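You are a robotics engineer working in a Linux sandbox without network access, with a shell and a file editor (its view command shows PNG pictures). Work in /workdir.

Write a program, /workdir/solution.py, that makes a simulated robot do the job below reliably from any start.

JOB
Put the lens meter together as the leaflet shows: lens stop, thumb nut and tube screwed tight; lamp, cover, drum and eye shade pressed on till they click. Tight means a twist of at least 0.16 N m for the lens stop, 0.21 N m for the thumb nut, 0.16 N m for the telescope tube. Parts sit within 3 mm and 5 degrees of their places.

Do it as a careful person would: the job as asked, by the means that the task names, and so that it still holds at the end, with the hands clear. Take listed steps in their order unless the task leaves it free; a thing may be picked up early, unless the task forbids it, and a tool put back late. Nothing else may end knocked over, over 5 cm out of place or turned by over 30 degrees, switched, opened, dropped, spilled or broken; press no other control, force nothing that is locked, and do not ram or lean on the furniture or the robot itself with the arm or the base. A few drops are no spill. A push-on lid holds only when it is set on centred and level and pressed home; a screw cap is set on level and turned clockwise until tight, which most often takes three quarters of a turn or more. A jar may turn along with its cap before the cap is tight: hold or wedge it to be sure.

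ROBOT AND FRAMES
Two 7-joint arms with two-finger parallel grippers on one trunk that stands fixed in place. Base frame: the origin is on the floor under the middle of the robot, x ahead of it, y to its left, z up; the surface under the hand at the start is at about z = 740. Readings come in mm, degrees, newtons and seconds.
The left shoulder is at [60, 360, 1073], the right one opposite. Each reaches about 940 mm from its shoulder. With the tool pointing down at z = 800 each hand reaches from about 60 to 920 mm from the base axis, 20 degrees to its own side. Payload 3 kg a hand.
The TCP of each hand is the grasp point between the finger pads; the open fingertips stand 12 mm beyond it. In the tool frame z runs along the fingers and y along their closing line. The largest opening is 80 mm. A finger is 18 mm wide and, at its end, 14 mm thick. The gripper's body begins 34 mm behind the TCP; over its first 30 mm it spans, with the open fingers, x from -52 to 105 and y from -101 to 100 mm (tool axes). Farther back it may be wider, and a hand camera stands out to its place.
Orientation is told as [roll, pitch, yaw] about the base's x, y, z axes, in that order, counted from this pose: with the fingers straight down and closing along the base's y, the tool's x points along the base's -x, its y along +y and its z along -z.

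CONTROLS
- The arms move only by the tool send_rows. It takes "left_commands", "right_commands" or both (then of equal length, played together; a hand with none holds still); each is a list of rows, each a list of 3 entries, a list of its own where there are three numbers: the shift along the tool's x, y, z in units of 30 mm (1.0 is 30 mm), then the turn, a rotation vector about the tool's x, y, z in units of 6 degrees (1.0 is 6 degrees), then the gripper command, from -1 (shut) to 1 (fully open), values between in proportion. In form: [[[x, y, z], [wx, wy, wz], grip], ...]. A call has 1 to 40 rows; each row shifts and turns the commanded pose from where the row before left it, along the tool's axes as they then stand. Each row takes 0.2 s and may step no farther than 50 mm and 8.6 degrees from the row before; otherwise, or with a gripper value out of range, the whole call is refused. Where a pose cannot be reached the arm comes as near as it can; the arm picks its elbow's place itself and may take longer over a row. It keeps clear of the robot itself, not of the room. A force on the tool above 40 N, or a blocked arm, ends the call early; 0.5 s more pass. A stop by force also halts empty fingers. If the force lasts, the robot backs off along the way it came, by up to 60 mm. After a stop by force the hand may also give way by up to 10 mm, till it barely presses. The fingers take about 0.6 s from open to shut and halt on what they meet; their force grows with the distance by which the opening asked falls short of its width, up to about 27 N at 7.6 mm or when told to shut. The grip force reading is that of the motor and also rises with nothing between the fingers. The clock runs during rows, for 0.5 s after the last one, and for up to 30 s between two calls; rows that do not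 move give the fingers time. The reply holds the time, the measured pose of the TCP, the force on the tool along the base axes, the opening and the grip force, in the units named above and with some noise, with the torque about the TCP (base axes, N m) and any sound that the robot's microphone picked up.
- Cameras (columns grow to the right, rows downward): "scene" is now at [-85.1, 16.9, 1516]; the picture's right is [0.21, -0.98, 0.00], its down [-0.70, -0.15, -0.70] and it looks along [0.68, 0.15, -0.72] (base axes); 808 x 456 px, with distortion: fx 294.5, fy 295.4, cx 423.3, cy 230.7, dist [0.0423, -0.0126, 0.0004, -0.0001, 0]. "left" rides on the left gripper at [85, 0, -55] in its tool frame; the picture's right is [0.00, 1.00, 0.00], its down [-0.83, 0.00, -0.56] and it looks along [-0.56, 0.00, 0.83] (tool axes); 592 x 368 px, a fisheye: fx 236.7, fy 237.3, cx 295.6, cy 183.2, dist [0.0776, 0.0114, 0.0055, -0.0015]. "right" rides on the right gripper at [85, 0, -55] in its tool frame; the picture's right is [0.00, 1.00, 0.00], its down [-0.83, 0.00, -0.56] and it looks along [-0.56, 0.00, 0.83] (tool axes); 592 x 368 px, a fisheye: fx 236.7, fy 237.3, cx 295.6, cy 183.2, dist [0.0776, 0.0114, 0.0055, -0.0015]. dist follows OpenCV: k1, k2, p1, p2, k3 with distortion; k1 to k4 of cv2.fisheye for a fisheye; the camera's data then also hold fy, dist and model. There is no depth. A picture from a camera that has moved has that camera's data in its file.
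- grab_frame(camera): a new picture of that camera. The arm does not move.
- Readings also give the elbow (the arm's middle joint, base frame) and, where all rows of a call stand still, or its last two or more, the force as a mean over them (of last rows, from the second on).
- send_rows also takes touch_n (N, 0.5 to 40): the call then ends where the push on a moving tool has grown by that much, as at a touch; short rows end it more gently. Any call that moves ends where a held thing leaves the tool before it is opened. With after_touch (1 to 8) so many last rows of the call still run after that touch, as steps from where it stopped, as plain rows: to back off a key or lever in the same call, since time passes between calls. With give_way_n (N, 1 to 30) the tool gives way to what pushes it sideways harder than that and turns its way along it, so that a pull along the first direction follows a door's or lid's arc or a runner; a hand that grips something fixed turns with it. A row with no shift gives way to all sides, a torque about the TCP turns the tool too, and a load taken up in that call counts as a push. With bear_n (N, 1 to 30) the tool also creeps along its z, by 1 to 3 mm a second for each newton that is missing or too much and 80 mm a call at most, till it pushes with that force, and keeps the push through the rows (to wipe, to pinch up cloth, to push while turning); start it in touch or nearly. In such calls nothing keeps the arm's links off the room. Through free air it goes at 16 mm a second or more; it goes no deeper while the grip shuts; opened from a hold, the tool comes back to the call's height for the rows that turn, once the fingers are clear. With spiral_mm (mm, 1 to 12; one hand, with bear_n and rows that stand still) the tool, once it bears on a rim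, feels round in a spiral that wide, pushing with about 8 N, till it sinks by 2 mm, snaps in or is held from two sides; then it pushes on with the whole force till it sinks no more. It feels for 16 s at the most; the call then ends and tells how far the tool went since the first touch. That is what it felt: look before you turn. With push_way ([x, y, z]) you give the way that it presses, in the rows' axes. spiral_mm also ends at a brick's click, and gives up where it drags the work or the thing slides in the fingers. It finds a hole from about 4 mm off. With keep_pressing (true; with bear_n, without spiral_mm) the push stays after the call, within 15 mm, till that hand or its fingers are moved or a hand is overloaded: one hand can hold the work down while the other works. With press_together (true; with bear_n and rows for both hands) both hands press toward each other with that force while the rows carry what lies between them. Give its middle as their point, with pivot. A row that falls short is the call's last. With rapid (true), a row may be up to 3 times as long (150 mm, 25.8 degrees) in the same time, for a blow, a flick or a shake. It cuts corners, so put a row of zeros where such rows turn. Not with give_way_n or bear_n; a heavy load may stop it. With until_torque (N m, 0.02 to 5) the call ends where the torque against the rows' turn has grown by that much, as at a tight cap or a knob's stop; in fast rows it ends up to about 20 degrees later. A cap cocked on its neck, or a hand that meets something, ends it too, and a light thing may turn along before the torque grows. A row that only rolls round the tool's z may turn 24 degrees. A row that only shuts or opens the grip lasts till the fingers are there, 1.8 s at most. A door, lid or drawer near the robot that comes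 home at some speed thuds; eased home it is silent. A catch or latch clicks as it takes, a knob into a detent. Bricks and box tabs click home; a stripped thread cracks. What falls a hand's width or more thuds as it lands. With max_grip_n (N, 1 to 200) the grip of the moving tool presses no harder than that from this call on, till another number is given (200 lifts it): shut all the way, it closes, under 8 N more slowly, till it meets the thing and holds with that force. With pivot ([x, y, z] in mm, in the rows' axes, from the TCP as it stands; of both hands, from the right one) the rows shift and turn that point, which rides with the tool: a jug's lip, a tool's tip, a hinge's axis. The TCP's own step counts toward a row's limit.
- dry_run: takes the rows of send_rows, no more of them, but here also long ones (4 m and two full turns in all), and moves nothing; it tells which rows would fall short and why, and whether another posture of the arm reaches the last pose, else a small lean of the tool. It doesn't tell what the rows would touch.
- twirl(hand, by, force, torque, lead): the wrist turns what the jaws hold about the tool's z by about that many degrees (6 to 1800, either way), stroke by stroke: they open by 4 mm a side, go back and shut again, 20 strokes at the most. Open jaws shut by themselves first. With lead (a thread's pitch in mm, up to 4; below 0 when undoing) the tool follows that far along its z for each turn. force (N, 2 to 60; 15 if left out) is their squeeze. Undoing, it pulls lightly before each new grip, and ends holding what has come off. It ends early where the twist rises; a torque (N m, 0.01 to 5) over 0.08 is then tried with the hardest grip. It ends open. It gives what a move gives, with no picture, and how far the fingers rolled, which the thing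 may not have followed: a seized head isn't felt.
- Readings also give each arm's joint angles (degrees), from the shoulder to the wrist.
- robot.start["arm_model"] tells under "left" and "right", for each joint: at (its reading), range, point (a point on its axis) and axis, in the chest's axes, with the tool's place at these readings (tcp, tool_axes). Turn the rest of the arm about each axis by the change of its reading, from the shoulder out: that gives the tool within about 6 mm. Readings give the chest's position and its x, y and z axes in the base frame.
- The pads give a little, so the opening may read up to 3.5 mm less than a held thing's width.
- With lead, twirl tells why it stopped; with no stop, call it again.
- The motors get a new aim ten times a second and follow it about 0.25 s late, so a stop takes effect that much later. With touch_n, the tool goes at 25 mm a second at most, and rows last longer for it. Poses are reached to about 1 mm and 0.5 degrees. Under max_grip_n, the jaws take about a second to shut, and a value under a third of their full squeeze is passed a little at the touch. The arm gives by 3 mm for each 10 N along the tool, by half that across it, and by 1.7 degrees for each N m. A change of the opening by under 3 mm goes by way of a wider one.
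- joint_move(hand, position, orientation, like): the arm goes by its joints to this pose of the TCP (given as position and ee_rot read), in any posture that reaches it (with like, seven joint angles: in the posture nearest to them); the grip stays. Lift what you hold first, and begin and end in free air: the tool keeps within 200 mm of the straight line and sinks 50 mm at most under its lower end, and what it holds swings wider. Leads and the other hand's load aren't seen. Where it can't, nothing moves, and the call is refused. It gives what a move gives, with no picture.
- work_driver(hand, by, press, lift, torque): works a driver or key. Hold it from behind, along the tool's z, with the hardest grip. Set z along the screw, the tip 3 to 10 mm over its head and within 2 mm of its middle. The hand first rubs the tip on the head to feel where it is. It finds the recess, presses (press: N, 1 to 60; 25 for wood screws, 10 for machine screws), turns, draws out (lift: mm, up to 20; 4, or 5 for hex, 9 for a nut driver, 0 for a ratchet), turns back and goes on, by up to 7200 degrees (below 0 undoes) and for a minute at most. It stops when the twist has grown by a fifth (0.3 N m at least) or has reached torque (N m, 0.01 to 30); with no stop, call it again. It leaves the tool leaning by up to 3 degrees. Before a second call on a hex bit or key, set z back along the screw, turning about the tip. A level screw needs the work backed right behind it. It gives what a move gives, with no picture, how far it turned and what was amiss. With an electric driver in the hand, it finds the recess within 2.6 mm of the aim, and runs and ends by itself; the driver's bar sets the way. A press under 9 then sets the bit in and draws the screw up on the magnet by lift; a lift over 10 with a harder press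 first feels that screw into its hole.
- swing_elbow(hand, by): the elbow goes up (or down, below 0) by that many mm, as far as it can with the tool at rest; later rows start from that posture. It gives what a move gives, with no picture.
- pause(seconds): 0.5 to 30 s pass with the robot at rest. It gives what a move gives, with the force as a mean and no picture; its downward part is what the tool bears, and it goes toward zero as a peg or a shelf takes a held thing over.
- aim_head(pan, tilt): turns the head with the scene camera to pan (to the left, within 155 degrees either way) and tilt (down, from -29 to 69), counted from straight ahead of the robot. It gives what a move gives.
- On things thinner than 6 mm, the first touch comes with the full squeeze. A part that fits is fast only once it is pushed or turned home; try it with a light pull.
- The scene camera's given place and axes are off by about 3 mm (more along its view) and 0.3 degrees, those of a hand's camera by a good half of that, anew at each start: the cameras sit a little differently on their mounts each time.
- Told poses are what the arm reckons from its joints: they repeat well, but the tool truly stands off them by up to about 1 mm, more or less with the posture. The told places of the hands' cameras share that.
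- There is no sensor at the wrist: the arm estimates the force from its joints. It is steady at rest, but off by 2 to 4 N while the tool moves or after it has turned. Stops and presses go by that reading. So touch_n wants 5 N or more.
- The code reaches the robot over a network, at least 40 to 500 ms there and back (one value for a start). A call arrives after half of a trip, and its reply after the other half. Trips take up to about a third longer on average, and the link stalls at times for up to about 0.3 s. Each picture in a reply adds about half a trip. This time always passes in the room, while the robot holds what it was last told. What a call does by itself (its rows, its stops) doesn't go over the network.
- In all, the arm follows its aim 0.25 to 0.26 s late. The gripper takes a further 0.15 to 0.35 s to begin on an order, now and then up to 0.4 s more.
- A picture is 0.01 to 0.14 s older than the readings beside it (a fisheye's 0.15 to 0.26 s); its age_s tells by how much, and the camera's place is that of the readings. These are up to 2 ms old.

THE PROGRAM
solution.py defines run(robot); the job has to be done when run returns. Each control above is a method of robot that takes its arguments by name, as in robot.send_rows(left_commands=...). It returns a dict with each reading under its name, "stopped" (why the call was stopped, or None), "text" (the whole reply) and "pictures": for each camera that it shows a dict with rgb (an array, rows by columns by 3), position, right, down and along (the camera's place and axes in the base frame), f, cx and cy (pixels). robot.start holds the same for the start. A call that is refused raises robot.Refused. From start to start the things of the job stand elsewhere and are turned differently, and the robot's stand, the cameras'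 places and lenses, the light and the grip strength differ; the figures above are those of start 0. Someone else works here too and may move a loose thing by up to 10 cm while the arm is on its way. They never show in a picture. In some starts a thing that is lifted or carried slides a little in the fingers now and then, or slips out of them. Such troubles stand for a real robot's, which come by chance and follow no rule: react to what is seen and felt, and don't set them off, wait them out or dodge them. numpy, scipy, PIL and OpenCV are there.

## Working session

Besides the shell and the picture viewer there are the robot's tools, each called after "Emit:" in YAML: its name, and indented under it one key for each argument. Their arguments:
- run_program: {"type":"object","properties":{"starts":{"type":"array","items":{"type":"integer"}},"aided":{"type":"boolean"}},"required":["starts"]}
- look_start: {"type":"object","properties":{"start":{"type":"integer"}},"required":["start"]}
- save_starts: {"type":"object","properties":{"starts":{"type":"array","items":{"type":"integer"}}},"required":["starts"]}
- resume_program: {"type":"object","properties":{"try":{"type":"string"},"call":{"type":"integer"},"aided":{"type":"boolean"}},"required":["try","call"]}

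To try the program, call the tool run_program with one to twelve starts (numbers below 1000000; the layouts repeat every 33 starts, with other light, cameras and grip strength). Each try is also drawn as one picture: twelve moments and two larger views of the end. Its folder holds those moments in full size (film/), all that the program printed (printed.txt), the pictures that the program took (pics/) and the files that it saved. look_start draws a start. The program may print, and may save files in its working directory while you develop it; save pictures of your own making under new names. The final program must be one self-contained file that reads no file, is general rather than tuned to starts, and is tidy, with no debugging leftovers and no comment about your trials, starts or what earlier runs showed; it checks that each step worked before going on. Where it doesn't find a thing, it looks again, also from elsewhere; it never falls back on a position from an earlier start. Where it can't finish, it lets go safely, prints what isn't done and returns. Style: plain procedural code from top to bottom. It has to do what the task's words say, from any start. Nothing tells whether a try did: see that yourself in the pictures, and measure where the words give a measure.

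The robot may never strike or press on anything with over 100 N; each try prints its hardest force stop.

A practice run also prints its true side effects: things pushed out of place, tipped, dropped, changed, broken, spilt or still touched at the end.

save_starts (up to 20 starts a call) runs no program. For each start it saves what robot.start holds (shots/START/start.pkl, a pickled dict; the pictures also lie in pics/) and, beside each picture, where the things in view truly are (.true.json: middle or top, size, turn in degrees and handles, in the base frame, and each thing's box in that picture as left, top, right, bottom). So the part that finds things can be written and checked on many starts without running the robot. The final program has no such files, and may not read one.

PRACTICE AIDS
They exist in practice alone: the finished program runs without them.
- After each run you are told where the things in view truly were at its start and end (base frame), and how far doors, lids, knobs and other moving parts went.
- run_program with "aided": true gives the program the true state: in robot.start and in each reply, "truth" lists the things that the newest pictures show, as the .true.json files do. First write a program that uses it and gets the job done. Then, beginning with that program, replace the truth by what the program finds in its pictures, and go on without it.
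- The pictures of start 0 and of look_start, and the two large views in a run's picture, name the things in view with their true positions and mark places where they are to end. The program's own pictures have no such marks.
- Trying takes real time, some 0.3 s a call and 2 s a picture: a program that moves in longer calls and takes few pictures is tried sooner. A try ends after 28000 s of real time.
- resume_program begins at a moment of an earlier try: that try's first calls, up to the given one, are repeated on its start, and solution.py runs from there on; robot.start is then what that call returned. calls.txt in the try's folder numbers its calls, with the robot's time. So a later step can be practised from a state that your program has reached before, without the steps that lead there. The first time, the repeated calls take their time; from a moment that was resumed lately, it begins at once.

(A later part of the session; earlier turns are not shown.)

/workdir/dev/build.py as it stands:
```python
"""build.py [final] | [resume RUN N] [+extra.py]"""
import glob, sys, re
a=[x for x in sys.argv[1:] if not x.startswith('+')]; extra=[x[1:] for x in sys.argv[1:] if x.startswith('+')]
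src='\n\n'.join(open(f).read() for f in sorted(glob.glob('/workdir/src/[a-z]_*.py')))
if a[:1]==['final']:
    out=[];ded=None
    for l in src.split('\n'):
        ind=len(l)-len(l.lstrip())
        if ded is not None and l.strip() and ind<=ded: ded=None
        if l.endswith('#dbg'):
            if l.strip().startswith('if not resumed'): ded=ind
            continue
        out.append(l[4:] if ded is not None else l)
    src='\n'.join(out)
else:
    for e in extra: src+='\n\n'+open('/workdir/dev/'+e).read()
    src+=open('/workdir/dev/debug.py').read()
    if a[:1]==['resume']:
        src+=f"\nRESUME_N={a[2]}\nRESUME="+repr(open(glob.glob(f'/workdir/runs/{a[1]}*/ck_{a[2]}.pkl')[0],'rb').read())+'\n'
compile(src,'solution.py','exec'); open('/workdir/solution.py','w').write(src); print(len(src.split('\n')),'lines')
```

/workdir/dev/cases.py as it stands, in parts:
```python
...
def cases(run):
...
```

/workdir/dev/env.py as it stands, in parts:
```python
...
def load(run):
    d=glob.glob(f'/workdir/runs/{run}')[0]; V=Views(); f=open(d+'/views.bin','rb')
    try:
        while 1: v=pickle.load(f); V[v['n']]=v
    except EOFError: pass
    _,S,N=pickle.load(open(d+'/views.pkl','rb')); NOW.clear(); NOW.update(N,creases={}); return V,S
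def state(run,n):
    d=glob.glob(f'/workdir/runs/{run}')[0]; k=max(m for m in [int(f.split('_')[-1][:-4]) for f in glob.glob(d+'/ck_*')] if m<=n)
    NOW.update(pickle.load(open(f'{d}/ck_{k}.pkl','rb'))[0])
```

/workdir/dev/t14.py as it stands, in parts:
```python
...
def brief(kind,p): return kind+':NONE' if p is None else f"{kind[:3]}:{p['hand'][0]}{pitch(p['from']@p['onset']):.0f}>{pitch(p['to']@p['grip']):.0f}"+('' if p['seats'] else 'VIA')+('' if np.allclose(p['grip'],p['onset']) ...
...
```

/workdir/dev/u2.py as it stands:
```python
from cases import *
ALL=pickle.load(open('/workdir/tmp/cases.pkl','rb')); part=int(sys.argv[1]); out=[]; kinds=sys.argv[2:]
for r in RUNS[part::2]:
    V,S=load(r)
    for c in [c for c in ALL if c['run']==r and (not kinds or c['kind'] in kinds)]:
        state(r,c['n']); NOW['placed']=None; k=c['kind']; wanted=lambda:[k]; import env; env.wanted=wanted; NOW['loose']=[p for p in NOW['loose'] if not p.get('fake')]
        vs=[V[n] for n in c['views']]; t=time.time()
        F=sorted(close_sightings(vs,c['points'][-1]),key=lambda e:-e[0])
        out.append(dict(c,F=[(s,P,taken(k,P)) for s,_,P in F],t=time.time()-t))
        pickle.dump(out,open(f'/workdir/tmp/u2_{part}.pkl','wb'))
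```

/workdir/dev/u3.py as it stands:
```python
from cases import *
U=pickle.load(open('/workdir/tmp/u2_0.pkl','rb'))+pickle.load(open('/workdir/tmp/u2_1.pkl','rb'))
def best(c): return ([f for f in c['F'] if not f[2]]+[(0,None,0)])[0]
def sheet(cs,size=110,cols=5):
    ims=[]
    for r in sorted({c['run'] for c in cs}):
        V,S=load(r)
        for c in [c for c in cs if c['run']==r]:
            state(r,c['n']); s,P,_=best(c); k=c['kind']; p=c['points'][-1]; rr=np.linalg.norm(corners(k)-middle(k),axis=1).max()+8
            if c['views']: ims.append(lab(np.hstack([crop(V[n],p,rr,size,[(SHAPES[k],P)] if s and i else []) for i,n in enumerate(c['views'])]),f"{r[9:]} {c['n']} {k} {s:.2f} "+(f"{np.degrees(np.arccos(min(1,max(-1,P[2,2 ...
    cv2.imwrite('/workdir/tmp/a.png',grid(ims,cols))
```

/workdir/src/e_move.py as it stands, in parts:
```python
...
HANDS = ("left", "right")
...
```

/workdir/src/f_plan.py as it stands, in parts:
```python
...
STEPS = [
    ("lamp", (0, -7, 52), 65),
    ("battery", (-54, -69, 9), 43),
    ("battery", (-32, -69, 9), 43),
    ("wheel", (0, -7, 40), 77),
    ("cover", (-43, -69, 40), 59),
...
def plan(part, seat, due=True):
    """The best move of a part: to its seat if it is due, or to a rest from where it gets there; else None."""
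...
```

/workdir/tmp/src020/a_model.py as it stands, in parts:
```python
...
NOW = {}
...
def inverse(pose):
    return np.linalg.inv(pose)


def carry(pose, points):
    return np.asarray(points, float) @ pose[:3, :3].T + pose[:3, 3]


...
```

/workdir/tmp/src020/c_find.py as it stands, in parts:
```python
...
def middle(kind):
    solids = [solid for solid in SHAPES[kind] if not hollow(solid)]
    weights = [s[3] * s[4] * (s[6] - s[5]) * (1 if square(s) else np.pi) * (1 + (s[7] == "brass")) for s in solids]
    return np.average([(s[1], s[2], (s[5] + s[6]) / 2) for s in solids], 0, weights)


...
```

```bash
cd /workdir && cat src/c_find.py
```

```text
# ---------------------------------------------------------------- colours

# Log brightness against the mat and its spread; red over green and blue over
# yellow; the spread of these two along and across the hue.
PAINTS = {
    "mat": (-0.1, 0.25, -0.09, 0.14, 0.05, 0.035),
    "cream": (0.25, 0.3, 0.02, -0.09, 0.028, 0.018),
    "white": (0.45, 0.22, 0.0, -0.01, 0.022, 0.02),
    "steel": (-0.1, 0.4, -0.01, 0.03, 0.08, 0.035),
    "black": (-1.2, 0.33, -0.02, 0.05, 0.13, 0.07),
    "brass": (-0.2, 0.5, 0.17, -0.7, 0.24, 0.07),
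    "yellow": (0.0, 0.45, 0.14, -0.92, 0.25, 0.07),
    "orange": (-0.2, 0.4, 0.53, -0.84, 0.22, 0.08),
    "red": (-0.4, 0.35, 0.82, -0.42, 0.27, 0.1),
    "purple": (-0.3, 0.35, 0.37, 0.47, 0.17, 0.08),
    "blue": (-0.45, 0.4, -0.36, 0.7, 0.18, 0.09),
    "teal": (-0.4, 0.45, -0.6, 0.35, 0.17, 0.08),
    "green": (-0.7, 0.55, -0.45, -0.1, 0.15, 0.14),
}


def tones(view):
    logs = np.log(cv2.GaussianBlur(view["rgb"], (0, 0), 0.7) + 10)
    return logs @ np.float32([[1 / 3, 1, -0.5], [1 / 3, -1, -0.5], [1 / 3, 0, 1]])


def likeness(view, paint):
    """For each pixel, from 0 to 1, how much it looks like the paint."""
    if paint not in view:
        light, light_spread, red, blue, along, across = PAINTS[paint]
        hue = unit(np.array([red, blue]))
        scale = np.float32([[1 / light_spread, 0, 0], [0, *hue / along], [0, *hue[::-1] * [-1, 1] / across]])
        off = (tones(view) - np.float32(NOW["cast"][view["name"]] + [light, red, blue])) @ scale.T
        view[paint] = 1 / (1 + ((off ** 2).sum(2) / 5) ** 2)
    return view[paint]


def edge_maps(view):
    """For eight directions of the normal, how much each pixel looks like an edge."""
    if "edges" not in view:
        logs = np.log(cv2.GaussianBlur(view["rgb"], (0, 0), 0.8) + 40)
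        east, south = cv2.Sobel(logs, -1, 1, 0) / 8, cv2.Sobel(logs, -1, 0, 1) / 8
        slope = [np.linalg.norm(east * float(np.cos(t)) + south * float(np.sin(t)), axis=2)
                 for t in np.arange(8) * np.pi / 8]
        clear = np.maximum(np.array(slope) - 1.5 * np.roll(slope, 4, 0), 0)
        view["edges"] = np.uint8(255 * np.minimum(1, 1.25 * clear / (clear + 0.03)))
    return view["edges"]


def lattice(xs, ys, z=0.0):
    return np.stack(np.broadcast_arrays(*np.meshgrid(xs, ys, indexing="ij"), z), -1).astype(float)


def learn_cast(views):
    """Take each camera's brightness and colour cast from how it shows the mat."""
    points = carry(NOW["mat"], lattice(np.arange(-140, 141, 10), np.arange(-330, 331, 10))).reshape(-1, 3)
    for name in {view["name"] for view in views}:
        seen = [sample(tones(view), to_pixels(view, points)[None])[0][unhidden(view, points, [own_hand(view)])]
                for view in views if view["name"] == name]
        seen = np.vstack(seen)
        bluer = seen[seen[:, 2] > np.percentile(seen[:, 2], 75) - 0.07]
        NOW["cast"][name] = np.median(bluer, 0) - [0, *PAINTS["mat"][2:4]]


# ---------------------------------------------------------------- finding things

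# Patches by which a thing is first noticed: paint, middle, least and most area.
MARKS = {
    "base": [("black", (-43, -69, 43), 200, 1600), ("blue", (-43, -69, 55), 400, 2900)],
    "lamp": [("green", (0, 0, 19), 60, 500)],
    "battery": [("green", (0, 0, 14), 60, 750), ("brass", (0, 0, 41), 70, 520)],
    "wheel": [("white", (0, 0, 8), 500, 3000)],
    "cover": [("blue", (0, 0, 11), 400, 2900)],
    "drum": [("orange", (0, 0, 10), 300, 1600)],
    "stop": [("black", (0, 0, 20), 400, 2200)],
    "table": [("teal", (0, 0, 9), 200, 3500)],
    "pad": [("purple", (0, 0, 14), 150, 1200)],
    "arm": [("yellow", (0, -28, 8), 500, 2700)],
    "pin": [("red", (0, 0, 19), 35, 330)],
    "bridge": [("cream", (0, -22, 16), 1500, 8000), ("black", (0, 0, 25), 15, 110)],
    "tube": [("black", (0, 0, 44), 100, 600), ("brass", (0, 0, 3), 60, 600)],
    "nut": [("brass", (0, 0, 10), 250, 1200), ("yellow", (0, 0, 10), 250, 1200)],
    "eyepiece": [("blue", (0, 0, 20), 100, 1300)],
    "shade": [("black", (0, 0, 8), 300, 1800)],
}


def find_mat(views):
    """The pose of the blue work mat, or None."""
    points = lattice(np.arange(100, 1200, 5), np.arange(-1000, 1000, 5), TABLE_Z)
    blue = np.zeros(points.shape[:2], np.float32)
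    for view in views:
        tone, pixels = tones(view), to_pixels(view, points)
        grey = np.median(tone[tone[..., 0] > np.percentile(tone[..., 0], 45)], 0)
        light, red, bluish = np.moveaxis(sample(tone, pixels) - grey, -1, 0)
        like = (light > -0.8) & (red < -0.03) & (bluish > 0.09) & (bluish < 0.4) & in_picture(view, pixels)
        blue = np.maximum(blue, like)
    best, pose = 0.3, None
    for yaw in range(-44, 45, 2):
        x, y, _ = np.moveaxis(abs(carry(turn(z=-yaw), lattice(*[np.arange(-400, 401, 5)] * 2))), -1, 0)
        inside, around = (x <= 150) & (y <= 340), (x <= 180) & (y <= 370)
        match = cv2.filter2D(blue, -1, np.float32(2.0 * inside - around) / inside.sum())
        if match.max() > best:
            best, pose = match.max(), shift(*points.reshape(-1, 3)[match.argmax()]) @ turn(z=yaw)
    return pose


def solids_of(kind):
    """A thing's solids; those of the base take in all that sits on it."""
    fitted = NOW["fitted"] if kind == "base" else []
    return SHAPES[kind] + [(s[0], s[1] + x, s[2] + y, s[3], s[4], s[5] + z, s[6] + z, s[7])
                           for part, (x, y, z) in fitted for s in SHAPES[part]]


def corners(kind):
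    return creases([solid for solid in SHAPES[kind] if not hollow(solid)], 2.0)[:, :3]


def middle(kind):
    solids = [solid for solid in SHAPES[kind] if not hollow(solid)]
    weights = [s[3] * s[4] * (s[6] - s[5]) * (1 if square(s) else np.pi) * (1 + (s[7] == "brass")) for s in solids]
    return np.average([(s[1], s[2], (s[5] + s[6]) / 2) for s in solids], 0, weights)


def rests(kind):
    """The poses in which a part can lie on a level surface at z = 0, upright first."""
    planes, centre = ConvexHull(corners(kind)).equations, middle(kind)
    downs, poses = [np.array([0, 0, -1.0])], [np.eye(4)]
    for plane in planes[np.argsort(-planes[:, :3] @ centre - planes[:, 3])]:
        foot = centre - (plane[:3] @ centre + plane[3]) * plane[:3]
        down = np.array([np.hypot(*plane[:2]), 0, plane[2]]) if kind in ROUND else plane[:3]
        if (planes[:, :3] @ foot + planes[:, 3]).max() < 0.05 and max(np.dot(downs, down)) < 0.9:
            axis = unit(np.cross(down, [0, 0, -1]) + [0, 1e-6, 0])
            downs.append(down)
            poses.append(shift(z=-plane[3]) @ turn(*axis * np.degrees(np.arccos(np.clip(-down[2], -1, 1)))))
    return poses


def nearest_rest(kind, pose):
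    return max(rests(kind), key=lambda rest: rest[2, :3] @ pose[2, :3])


def match(view, kind, pose, screens, moves):
    """How well the view shows the thing at the pose shifted by each move, and how much of it is in sight."""
    solids, screens, eye = solids_of(kind), [own_hand(view), *screens], eye_pose(view)[:3, 3]
    if kind == "finger pads":
        screens = []
    points, pixels, normals, share = outline(view, solids, pose, screens)
    if share < 0.2 or len(points) < 8:
        return np.zeros(len(moves)), 0.0

    def moved(points):
        at = to_pixels(view, points)
        slopes = np.stack([to_pixels(view, points + axis) - at for axis in np.eye(3)])
        at = np.rint(at + np.tensordot(moves, slopes, 1)).astype(int)
        return at[..., 1].clip(0, view["rgb"].shape[0] - 1), at[..., 0].clip(0, view["rgb"].shape[1] - 1)

    ways = np.rint(np.arctan2(normals[:, 1], normals[:, 0]) * 8 / np.pi).astype(int) % 8
    edges = edge_maps(view)[(ways, *moved(points))].mean(1) / 255
    low, high = pixels.min(0), pixels.max(0)
    step = max(1.0, np.sqrt(np.prod(high - low)) / 20)
    rim = int(np.ceil(2.5 / step)) + 1
    area = lattice(*[np.arange(a - rim * step, b + rim * step, step) for a, b in zip(low, high)])
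    rays = to_rays(view, area[..., :2].reshape(-1, 2))
    depth, which = cast(solids, pose, eye, rays)
    surface = eye + rays * np.where(which < 0, np.linalg.norm(points.mean(0) - eye), depth)[:, None]
    seen = unhidden(view, surface, screens)
    paints = np.array([solid[7] or "" for solid in solids] + [""])[which]
    inside = [likeness(view, paint)[moved(surface[seen & (paints == paint)])] for paint in set(paints[seen]) - {""}]
    shape = np.uint8(which >= 0).reshape(area.shape[:2])
    beyond = cv2.dilate(shape, None, iterations=rim) > cv2.dilate(shape, None, iterations=rim - 1)
    beyond = beyond.ravel() & seen
    if not inside or not beyond.any():
        return np.zeros(len(moves)), 0.0
    spill = likeness(view, MARKS[kind][0][0] if kind in MARKS else solids[0][7])[moved(surface[beyond])].mean(1)
    return np.sqrt(edges * np.hstack(inside).mean(1)) * (1 - 0.7 * spill), share


def evidence(views, kind, pose, screens):
    """How well the views show the thing at the pose, by its colours and by how exactly its edges lie."""
    edges = fit(solids_of(kind), pose, views, [0.3, 0.3, 0, 0, 0, 0], (1.5, 1.5), screens=screens)[1]
    return (best_match(views, kind, [pose], screens, spread(0.6, 3))[0] + edges) / 2


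def presence(view, kind, pose, screens):
    """How well one view shows the thing at the pose; 1 if too little of that place is in sight to tell."""
    scores, share = match(view, kind, pose, screens, spread(0.6, 3))
    return max(scores.max(), evidence([view], kind, pose, screens)) if share else 1.0


def nearest_views(views, point, screens, count):
    views = [view for view in views if unhidden(view, point[None], [own_hand(view), *screens])[0]]
    return sorted(views, key=lambda view: np.linalg.norm(eye_pose(view)[:3, 3] - point))[:count]


def spread(reach, count=11, heights=(0,)):
    """Shifts by up to reach along x and y, at each of the heights."""
    return np.array(list(itertools.product(*[np.linspace(-reach, reach, count)] * 2, heights)))


def best_match(views, kind, poses, screens, moves):
    """The best score and pose among the poses, each shifted by each of the moves."""
    best = 0.0, poses[0]
    for pose in poses:
        results = [match(view, kind, pose, screens, moves) for view in views]
        scores = sum(score * share for score, share in results) / max(0.8, sum(share for _, share in results))
        if np.max(scores) > best[0]:
            best = scores.max(), shift(*moves[scores.argmax()]) @ pose
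    return best


def spun(pose, point, angle):
    """The pose turned about the vertical through a point."""
    return shift(*point) @ turn(z=angle) @ shift(*-np.asarray(point)) @ pose


def on_bench(point):
    x, y, _ = carry(inverse(NOW["mat"]), point)
    return -210 < x < WALL and -620 < y < 560 and not any(x > foot and abs(y - mid) < 205 for foot, mid in LEAFLETS)


def noticed(views, kind, rest, screens, within):
    """Places of the patches that could be marks of the thing lying in a rest, with their views and marks."""
    found = []
    for paint, mark, least, most in MARKS[kind]:
        for view, level in itertools.product(views, (0.5, 0.75)):
            _, _, sizes, centres = cv2.connectedComponentsWithStats(np.uint8(likeness(view, paint) > level))
            eye, rays = eye_pose(view)[:3, 3], to_rays(view, centres)
            depth = (carry(rest, mark)[2] - eye[2]) / np.minimum(rays[:, 2], -1e-3)
            places, areas = eye + rays * depth[:, None], sizes[:, 4] * (depth / view["f"]) ** 2
            likely = (areas > least) & (areas < most) & (sizes[:, 4] > 6) & (depth < 520)
            for i in np.flatnonzero(likely & unhidden(view, places, [own_hand(view), *screens])):
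                if within(places[i]):
                    found.append((depth[i], places[i], view, mark))
    kept = []
    for _, place, view, mark in sorted(found, key=lambda entry: entry[0]):
        if all(np.linalg.norm(place - other[0]) > 6 or mark != other[2] for other in kept):
            kept.append((place, view, mark))
    return kept


def even(kind, pose):
    """Whether a thing in this pose looks the same from all sides."""
    return kind in ROUND and abs(pose[2, 2]) > 0.99


def refined(views, kind, pose, screens, reach=7):
    """The score and the pose of a thing that lies about at the pose."""
    centre, yaws = carry(pose, middle(kind)), [0] if even(kind, pose) else range(-8, 9, 2)
    near = nearest_views(views, centre, screens, 3) or views[-1:]
    pose = best_match(near, kind, [spun(pose, centre, yaw) for yaw in yaws], screens, spread(reach))[1]
    slack = [3, 3, 0, 0, 0, 0 if even(kind, pose) else 4]
    pose = fit(solids_of(kind), pose, near, slack, (3, 2, 1.5), shift(*centre), screens)[0]
    return best_match(near, kind, [pose], screens, spread(0.5, 5))[0], pose


def candidates(views, kind, poses, screens, within=on_bench):
    """Scores and poses of what looks like the thing in one of the resting poses."""
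    found = []
    for rest in poses:
        rough, kept = [], []
        for place, view, mark in noticed(views, kind, rest, screens, within):
            pose = shift(*place - carry(rest, mark)) @ rest
            tries = [spun(pose, place, yaw) for yaw in range(0, 1 if even(kind, rest) else 360, 12)]
            rough.append(best_match([view], kind, tries, screens, spread(9)))
        for score, pose in sorted(rough, key=lambda entry: -entry[0])[:10]:
            if score > 0.3 and not any(np.all(np.less(apart(pose, other), (5, 15))) for other in kept):
                kept.append(pose)
        found += [refined(views, kind, pose, screens) for pose in kept]
    return found


def crossings(views, kind, screens, within):
    """Places, at any height, where two views show a patch that could be a mark of the thing; each with its mark."""
    found = []
    for (paint, mark, least, most), view, level in itertools.product(MARKS[kind], views, (0.4, 0.7)):
        _, _, sizes, centres = cv2.connectedComponentsWithStats(np.uint8(likeness(view, paint) > level))
        eye, rays = eye_pose(view)[:3, 3], to_rays(view, centres)
        depths = (TABLE_Z + np.arange(3, 170, 1.5) - eye[2]) / np.minimum(rays[:, 2:], -0.1)
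        places, areas = eye + rays[:, None] * depths[..., None], sizes[:, 4:] * (depths / view["f"]) ** 2
        known = np.min([cast(solids, pose, eye, rays)[0] for solids, pose in [own_hand(view), *screens]], 0)
        support = sum(sample(cv2.GaussianBlur(likeness(other, paint), (0, 0), 0.6 * np.sqrt(least)),
                             to_pixels(other, places)) for other in views if other is not view)
        support = support * (areas > 0.6 * least) * (areas < most) * (depths < known[:, None] - 4)
        for row, weights in zip(places, support):
            if weights.max() > 0.35 and within(row[weights.argmax()]):
                found.append((weights.max(), np.average(row, 0, weights > 0.85 * weights.max()), mark))
    groups = []
    for _, place, mark in sorted(found, key=lambda entry: -entry[0]):
        near = [places for places, other in groups if other == mark and np.linalg.norm(place - places[0]) < 14]
        if near:
            near[0].append(place)
        else:
            groups.append(([place], mark))
    return [(np.median(places, 0), mark) for places, mark in sorted(groups, key=lambda group: -len(group[0]))[:3]]


def attitudes(kind):
    """Turns that between them come within about 15 degrees of any in which a thing may lie."""
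    rolls = [0] if kind in ROUND else np.arange(0, 360 if kind in LOPSIDED else 180, 22.5)
    return [turn(z=yaw) @ turn(y=tilt) @ turn(z=roll) for tilt in np.arange(0, 181, 22.5) for roll in rolls
            for yaw in np.linspace(0, 360, int(16 * np.sin(np.radians(tilt))) + 2)[1:]]


def freed(views, kind, pose, screens, reaches):
    """The pose fitted with no surface taken for granted."""
    frame = shift(*carry(pose, middle(kind)))
    return fit(SHAPES[kind], pose, views, [4, 4, 4, 12, 12, 12], reaches, frame, screens)[0]


def tumbled(views, kind, screens, within):
    """Poses of what looks like the thing, lying at any height and in any way."""
    found, moves = [], spread(6, 5, np.linspace(-6, 6, 5))
    for place, mark in crossings(views, kind, screens, within):
        poses = [shift(*place) @ attitude @ shift(*np.negative(mark)) for attitude in attitudes(kind)]
        for some, count in ((nearest_views(views, place, screens, 1), len(poses) // 4), (views, 12)):
            rough = [best_match(some, kind, [pose], screens, moves) for pose in poses]
            order = np.argsort([-score for score, _ in rough])[:count]
            poses = [poses[i] for i in order]
        found += [freed(views, kind, rough[i][1], screens, (9, 7, 5, 4)) for i in order if rough[i][0] > 0.2]
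    return found


def ticks(views, pose, height):
    """How plainly the wheel's rim shows ticks at this height."""
    t = np.radians(np.arange(360))
    ring, total = carry(pose, np.c_[28 * np.cos(t), 28 * np.sin(t), height + 0 * t]), 0.0
    for view in views:
        light = sample(tones(view), to_pixels(view, ring)[None])[0, :, 0]
        facing = (unit(eye_pose(view)[:3, 3] - ring) * unit(ring - ring.mean(0))).sum(1)
        seen = unhidden(view, ring, [own_hand(view), *standing()]) & (facing > 0.3)
        total += abs(2 * light - np.roll(light, 4) - np.roll(light, -4))[seen].sum()
    return total


def side_shown(views, kind, pose):
    """For a part whose outline is the same upside down: how much speaks for this side being up."""
    if kind == "wheel":
        return ticks(views, pose, 3) * (1 + 0.15 * pose[2, 2])
    if kind == "table":
        return pose[2, 2]
    return sum((edge_pulls(view, SHAPES[kind], pose, [own_hand(view), *standing()], 1.5, pose)[2] - 0.25).sum()
               for view in views)


def settled(views, kind, pose):
    """A freely fitted pose with the right side up, evened out if the part lies about flat."""
    if kind in ("wheel", "cover", "drum", "table"):
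        pose = max(pose, pose @ shift(*2 * middle(kind)) @ turn(y=180), key=lambda one: side_shown(views, kind, one))
    if kind in ROUND:
        pose = pose @ turn(z=np.degrees(np.arctan2(-pose[2, 1], -pose[2, 0])))
    tilt = np.cross(pose[2, :3], nearest_rest(kind, pose)[2, :3])
    if np.linalg.norm(np.cross(corners(kind) - middle(kind), tilt), axis=1).max() < 3:
        pose = pose @ shift(*middle(kind)) @ turn(*-np.degrees(tilt)) @ shift(*-middle(kind))
    height = carry(pose, corners(kind))[:, 2].min() - TABLE_Z
    return shift(z=-height if height < 2 else DECK - height if abs(height - DECK + 1) < 3 else 1) @ pose


def calibrate(views):
    """Correct a hand camera's told place by where its pictures show the open fingers."""
    hand = views[0]["name"]
    moves = spread(4.5, 19, np.linspace(-4.5, 4.5, 19))
    scores = sum(match(view, "finger pads", view["tool"], [], moves @ view["tool"][:3, :3].T)[0] for view in views)
    off = moves[scores.argmax()]
    for reach in (2, 1.5, 1.5, 1.5):
        pulls = [edge_pulls(view, SHAPES["finger pads"], view["tool"] @ shift(*off), [], reach, view["tool"])
                 for view in views]
        off = off + np.linalg.solve(sum(p[0] for p in pulls)[:3, :3] + np.eye(3), sum(p[1] for p in pulls)[:3])
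    NOW["mount"][hand] = shift(*-off) @ NOW["mount"][hand]
```

```bash
cd /workdir/dev && cat > u5.py <<'E'
"""u5.py HALF [only-none]: planner coverage on the drop set"""
from u3 import *
from t14 import brief
import env
def setup(c):
    state(c['run'],c['n']); NOW.update(creases={},placed=None,failed={h:[] for h in HANDS},traces=[])
    s,P,_=best(c); k=c['kind']; NOW['loose']=[p for p in NOW['loose'] if not p.get('fake')]
    if s<0.48: return None
    p=dict(kind=k,pose=P); NOW['loose'].append(p); return p
if __name__=='__main__':
  out=[]
  for i,c in enumerate(U):
    if i%2!=int(sys.argv[1]) or (sys.argv[2:] and str(i) not in sys.argv[2:]): continue
    p=setup(c)
    if p is None: print(i,c['kind'],'UNSEEN',flush=True); continue
    k=c['kind']; seat=next(s[1] for s in STEPS if s[0]==k and (k,s[1]) not in NOW['fitted']); t=time.time()
    m=plan(p,seat); mid=carry(p['pose'],middle(k))
    print(i,brief(k,m),'mat',carry(inverse(NOW['mat']),mid).round(),'base',carry(inverse(NOW['base']),mid).round(),'up',p['pose'][2,:3],len(NOW['fitted']),round(time.time()-t),flush=True)
E
(OMP_NUM_THREADS=1 timeout 570 python u5.py 0 > ../tmp/u5_0.txt 2>&1 &  OMP_NUM_THREADS=1 timeout 570 python u5.py 1 > ../tmp/u5_1.txt 2>&1; wait); cat ../tmp/u5_?.txt | wc -l; grep -hE 'NONE|UNSEEN|Error' ../tmp/u5_?.txt; echo; grep -hE '\(([3-9][0-9]|2[5-9])\)' ../tmp/u5_?.txt
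```

```text
28
20 cover:NONE mat [-65. 163.  20.] base [-180. -107.   20.] up [-0.33  0.04 -0.94] 0 3
26 drum:NONE mat [ 22. 119.  16.] base [-97.  -4.  17.] up [-1.  0.  0.] 0 5
```

```bash
cd /workdir/dev && cat ../tmp/u5_?.txt | cut -c1-110 | tail -8; python - <<'E'
import pickle,collections
A=pickle.load(open('/workdir/tmp/cases.pkl','rb')); print(len(A),collections.Counter(c['kind'] for c in A)); print({k:v for k,v in A[0].items()})
E
cat cases.py
```

```text
13 dru:l16>16(3) mat [42. 75. 50.] base [-74.   6.  50.] up [-0. -0.  1.] 0 1
15 dru:l16>16(2) mat [166. 190.  10.] base [-230.  132.   10.] up [-0.  0.  1.] 0 1
17 cov:l16>-74VIA(10) mat [-55. 109.  27.] base [-133.  -87.   27.] up [-1. -0.  0.] 0 4
19 pad:l8>8(3) mat [  3. -75.  52.] base [ 56. -49.  52.] up [-0.  0.  1.] 0 1
21 dru:l16>16(2) mat [ 28. 234.  10.] base [-247.  -10.   10.] up [-0. -0.  1.] 0 1
23 cov:r0>-0VIA(5) mat [-38. 112.  11.] base [-111. -106.   11.] up [ 0. -0.  1.] 0 1
25 dru:l16>16(2) mat [102. 116.  10.] base [-124.   33.   10.] up [0. 0. 1.] 0 1
27 cov:l-16>-16VIA(22) mat [112. 229.  11.] base [-208.   84.   11.] up [-0. -0. -1.] 0 16
160 Counter({'pin': 27, 'battery': 18, 'tube': 10, 'cover': 10, 'bridge': 10, 'shade': 9, 'pad': 9, 'arm': 9, 'drum': 9, 'table': 9, 'nut': 9, 'stop': 8, 'eyepiece': 8, 'lamp': 8, 'wheel': 7})
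{'run': '018_start12', 'n': 33, 'kind': 'shade', 'true': None, 'found': 'shade 0.76 [652. -94. 748.]', 'end': 61, 'points': [array([651.04, -94.58, 747.84])], 'views': [55, 58, 61], 'pose': array([[ 1.00000000e+00,  3.64775123e-13,  5.39072729e-11,
         6.51824944e+02],
       [-3.64775123e-13,  1.00000000e+00,  4.62039464e-11,
        -9.35614039e+01],
       [-5.39072729e-11, -4.62039464e-11,  1.00000000e+00,
         7.40000000e+02],
       [ 0.00000000e+00,  0.00000000e+00,  0.00000000e+00,
         1.00000000e+00]])}
from env import *
import re
def cases(run):
    out=[];c=None
    for l in open(f'/workdir/runs/{run}/log.txt'):
        w=l.split()
        if l.startswith('CASE'): c=dict(run=run,n=int(w[1]),kind=w[2],true=None,found=None,end=10**6,points=[]); out.append(c)
        elif c is None: continue
        elif l.startswith('TRUE') and 'array' in l: c['true']=np.array(eval(re.search(r'array\((\[.*?\])',l)[1]))
        elif l.startswith('  inspect') and c['end']>10**5: c['points'].append(np.array(l.split('[')[1].split(']')[0].split(),float))
        elif l.startswith('found '+c['kind']): c['found']=l[6:].strip()
        elif re.match(r'\w+ #\d+ t=',l) and c['end']>10**5: c['end']=int(w[1][1:])
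    return out
RUNS=sorted(r.split('/')[-1] for r in glob.glob('/workdir/runs/018*'))
def close_views(V,c):
    p=c['points'][-1]; ns=[n for n in sorted(V) if c['n']<n<=c['end'] and dict.__getitem__(V,n)['width']>75]
    ns=[n for n in ns if np.linalg.norm(carry(inverse(dict.__getitem__(V,n)['tool']),p)[:2])<6]
    return [V[n] for n in ns[-3:]]
def crop(v,p,r,size,items=()):
    u=to_pixels(v,p); rr=r*v['f']/np.linalg.norm(eye_pose(v)[:3,3]-p); z=size/2/rr; M=np.array([[-z,0,size/2+z*u[0]],[0,-z,size/2+z*u[1]]])
    im=cv2.warpAffine(np.uint8(v['rgb'])[...,::-1],M,(size,size),flags=cv2.INTER_CUBIC)
    for s,P in items:
        for q in outline(v,s,P,[own_hand(v),(solids_of('base'),NOW['base'])])[1]@M[:,:2].T+M[:,2]: cv2.circle(im,tuple((q*16).astype(int)),7,(255,0,255),-1,cv2.LINE_AA,4)
    return im
def centre(k,P): q=carry(P,corners(k)); return (q.min(0)+q.max(0))/2
```

```bash
cd /workdir && python dev/build.py && rm -rf tmp/src023 && cp -r src tmp/src023 && cd dev && (OMP_NUM_THREADS=1 nohup nice sh -c 'python u2.py 0; python u2.py 1; python u5.py 0 > ../tmp/u5_0.txt; python u5.py 1 > ../tmp/u5_1.txt' > ../tmp/bg.txt 2>&1 &)
```

```text
2092 lines
```

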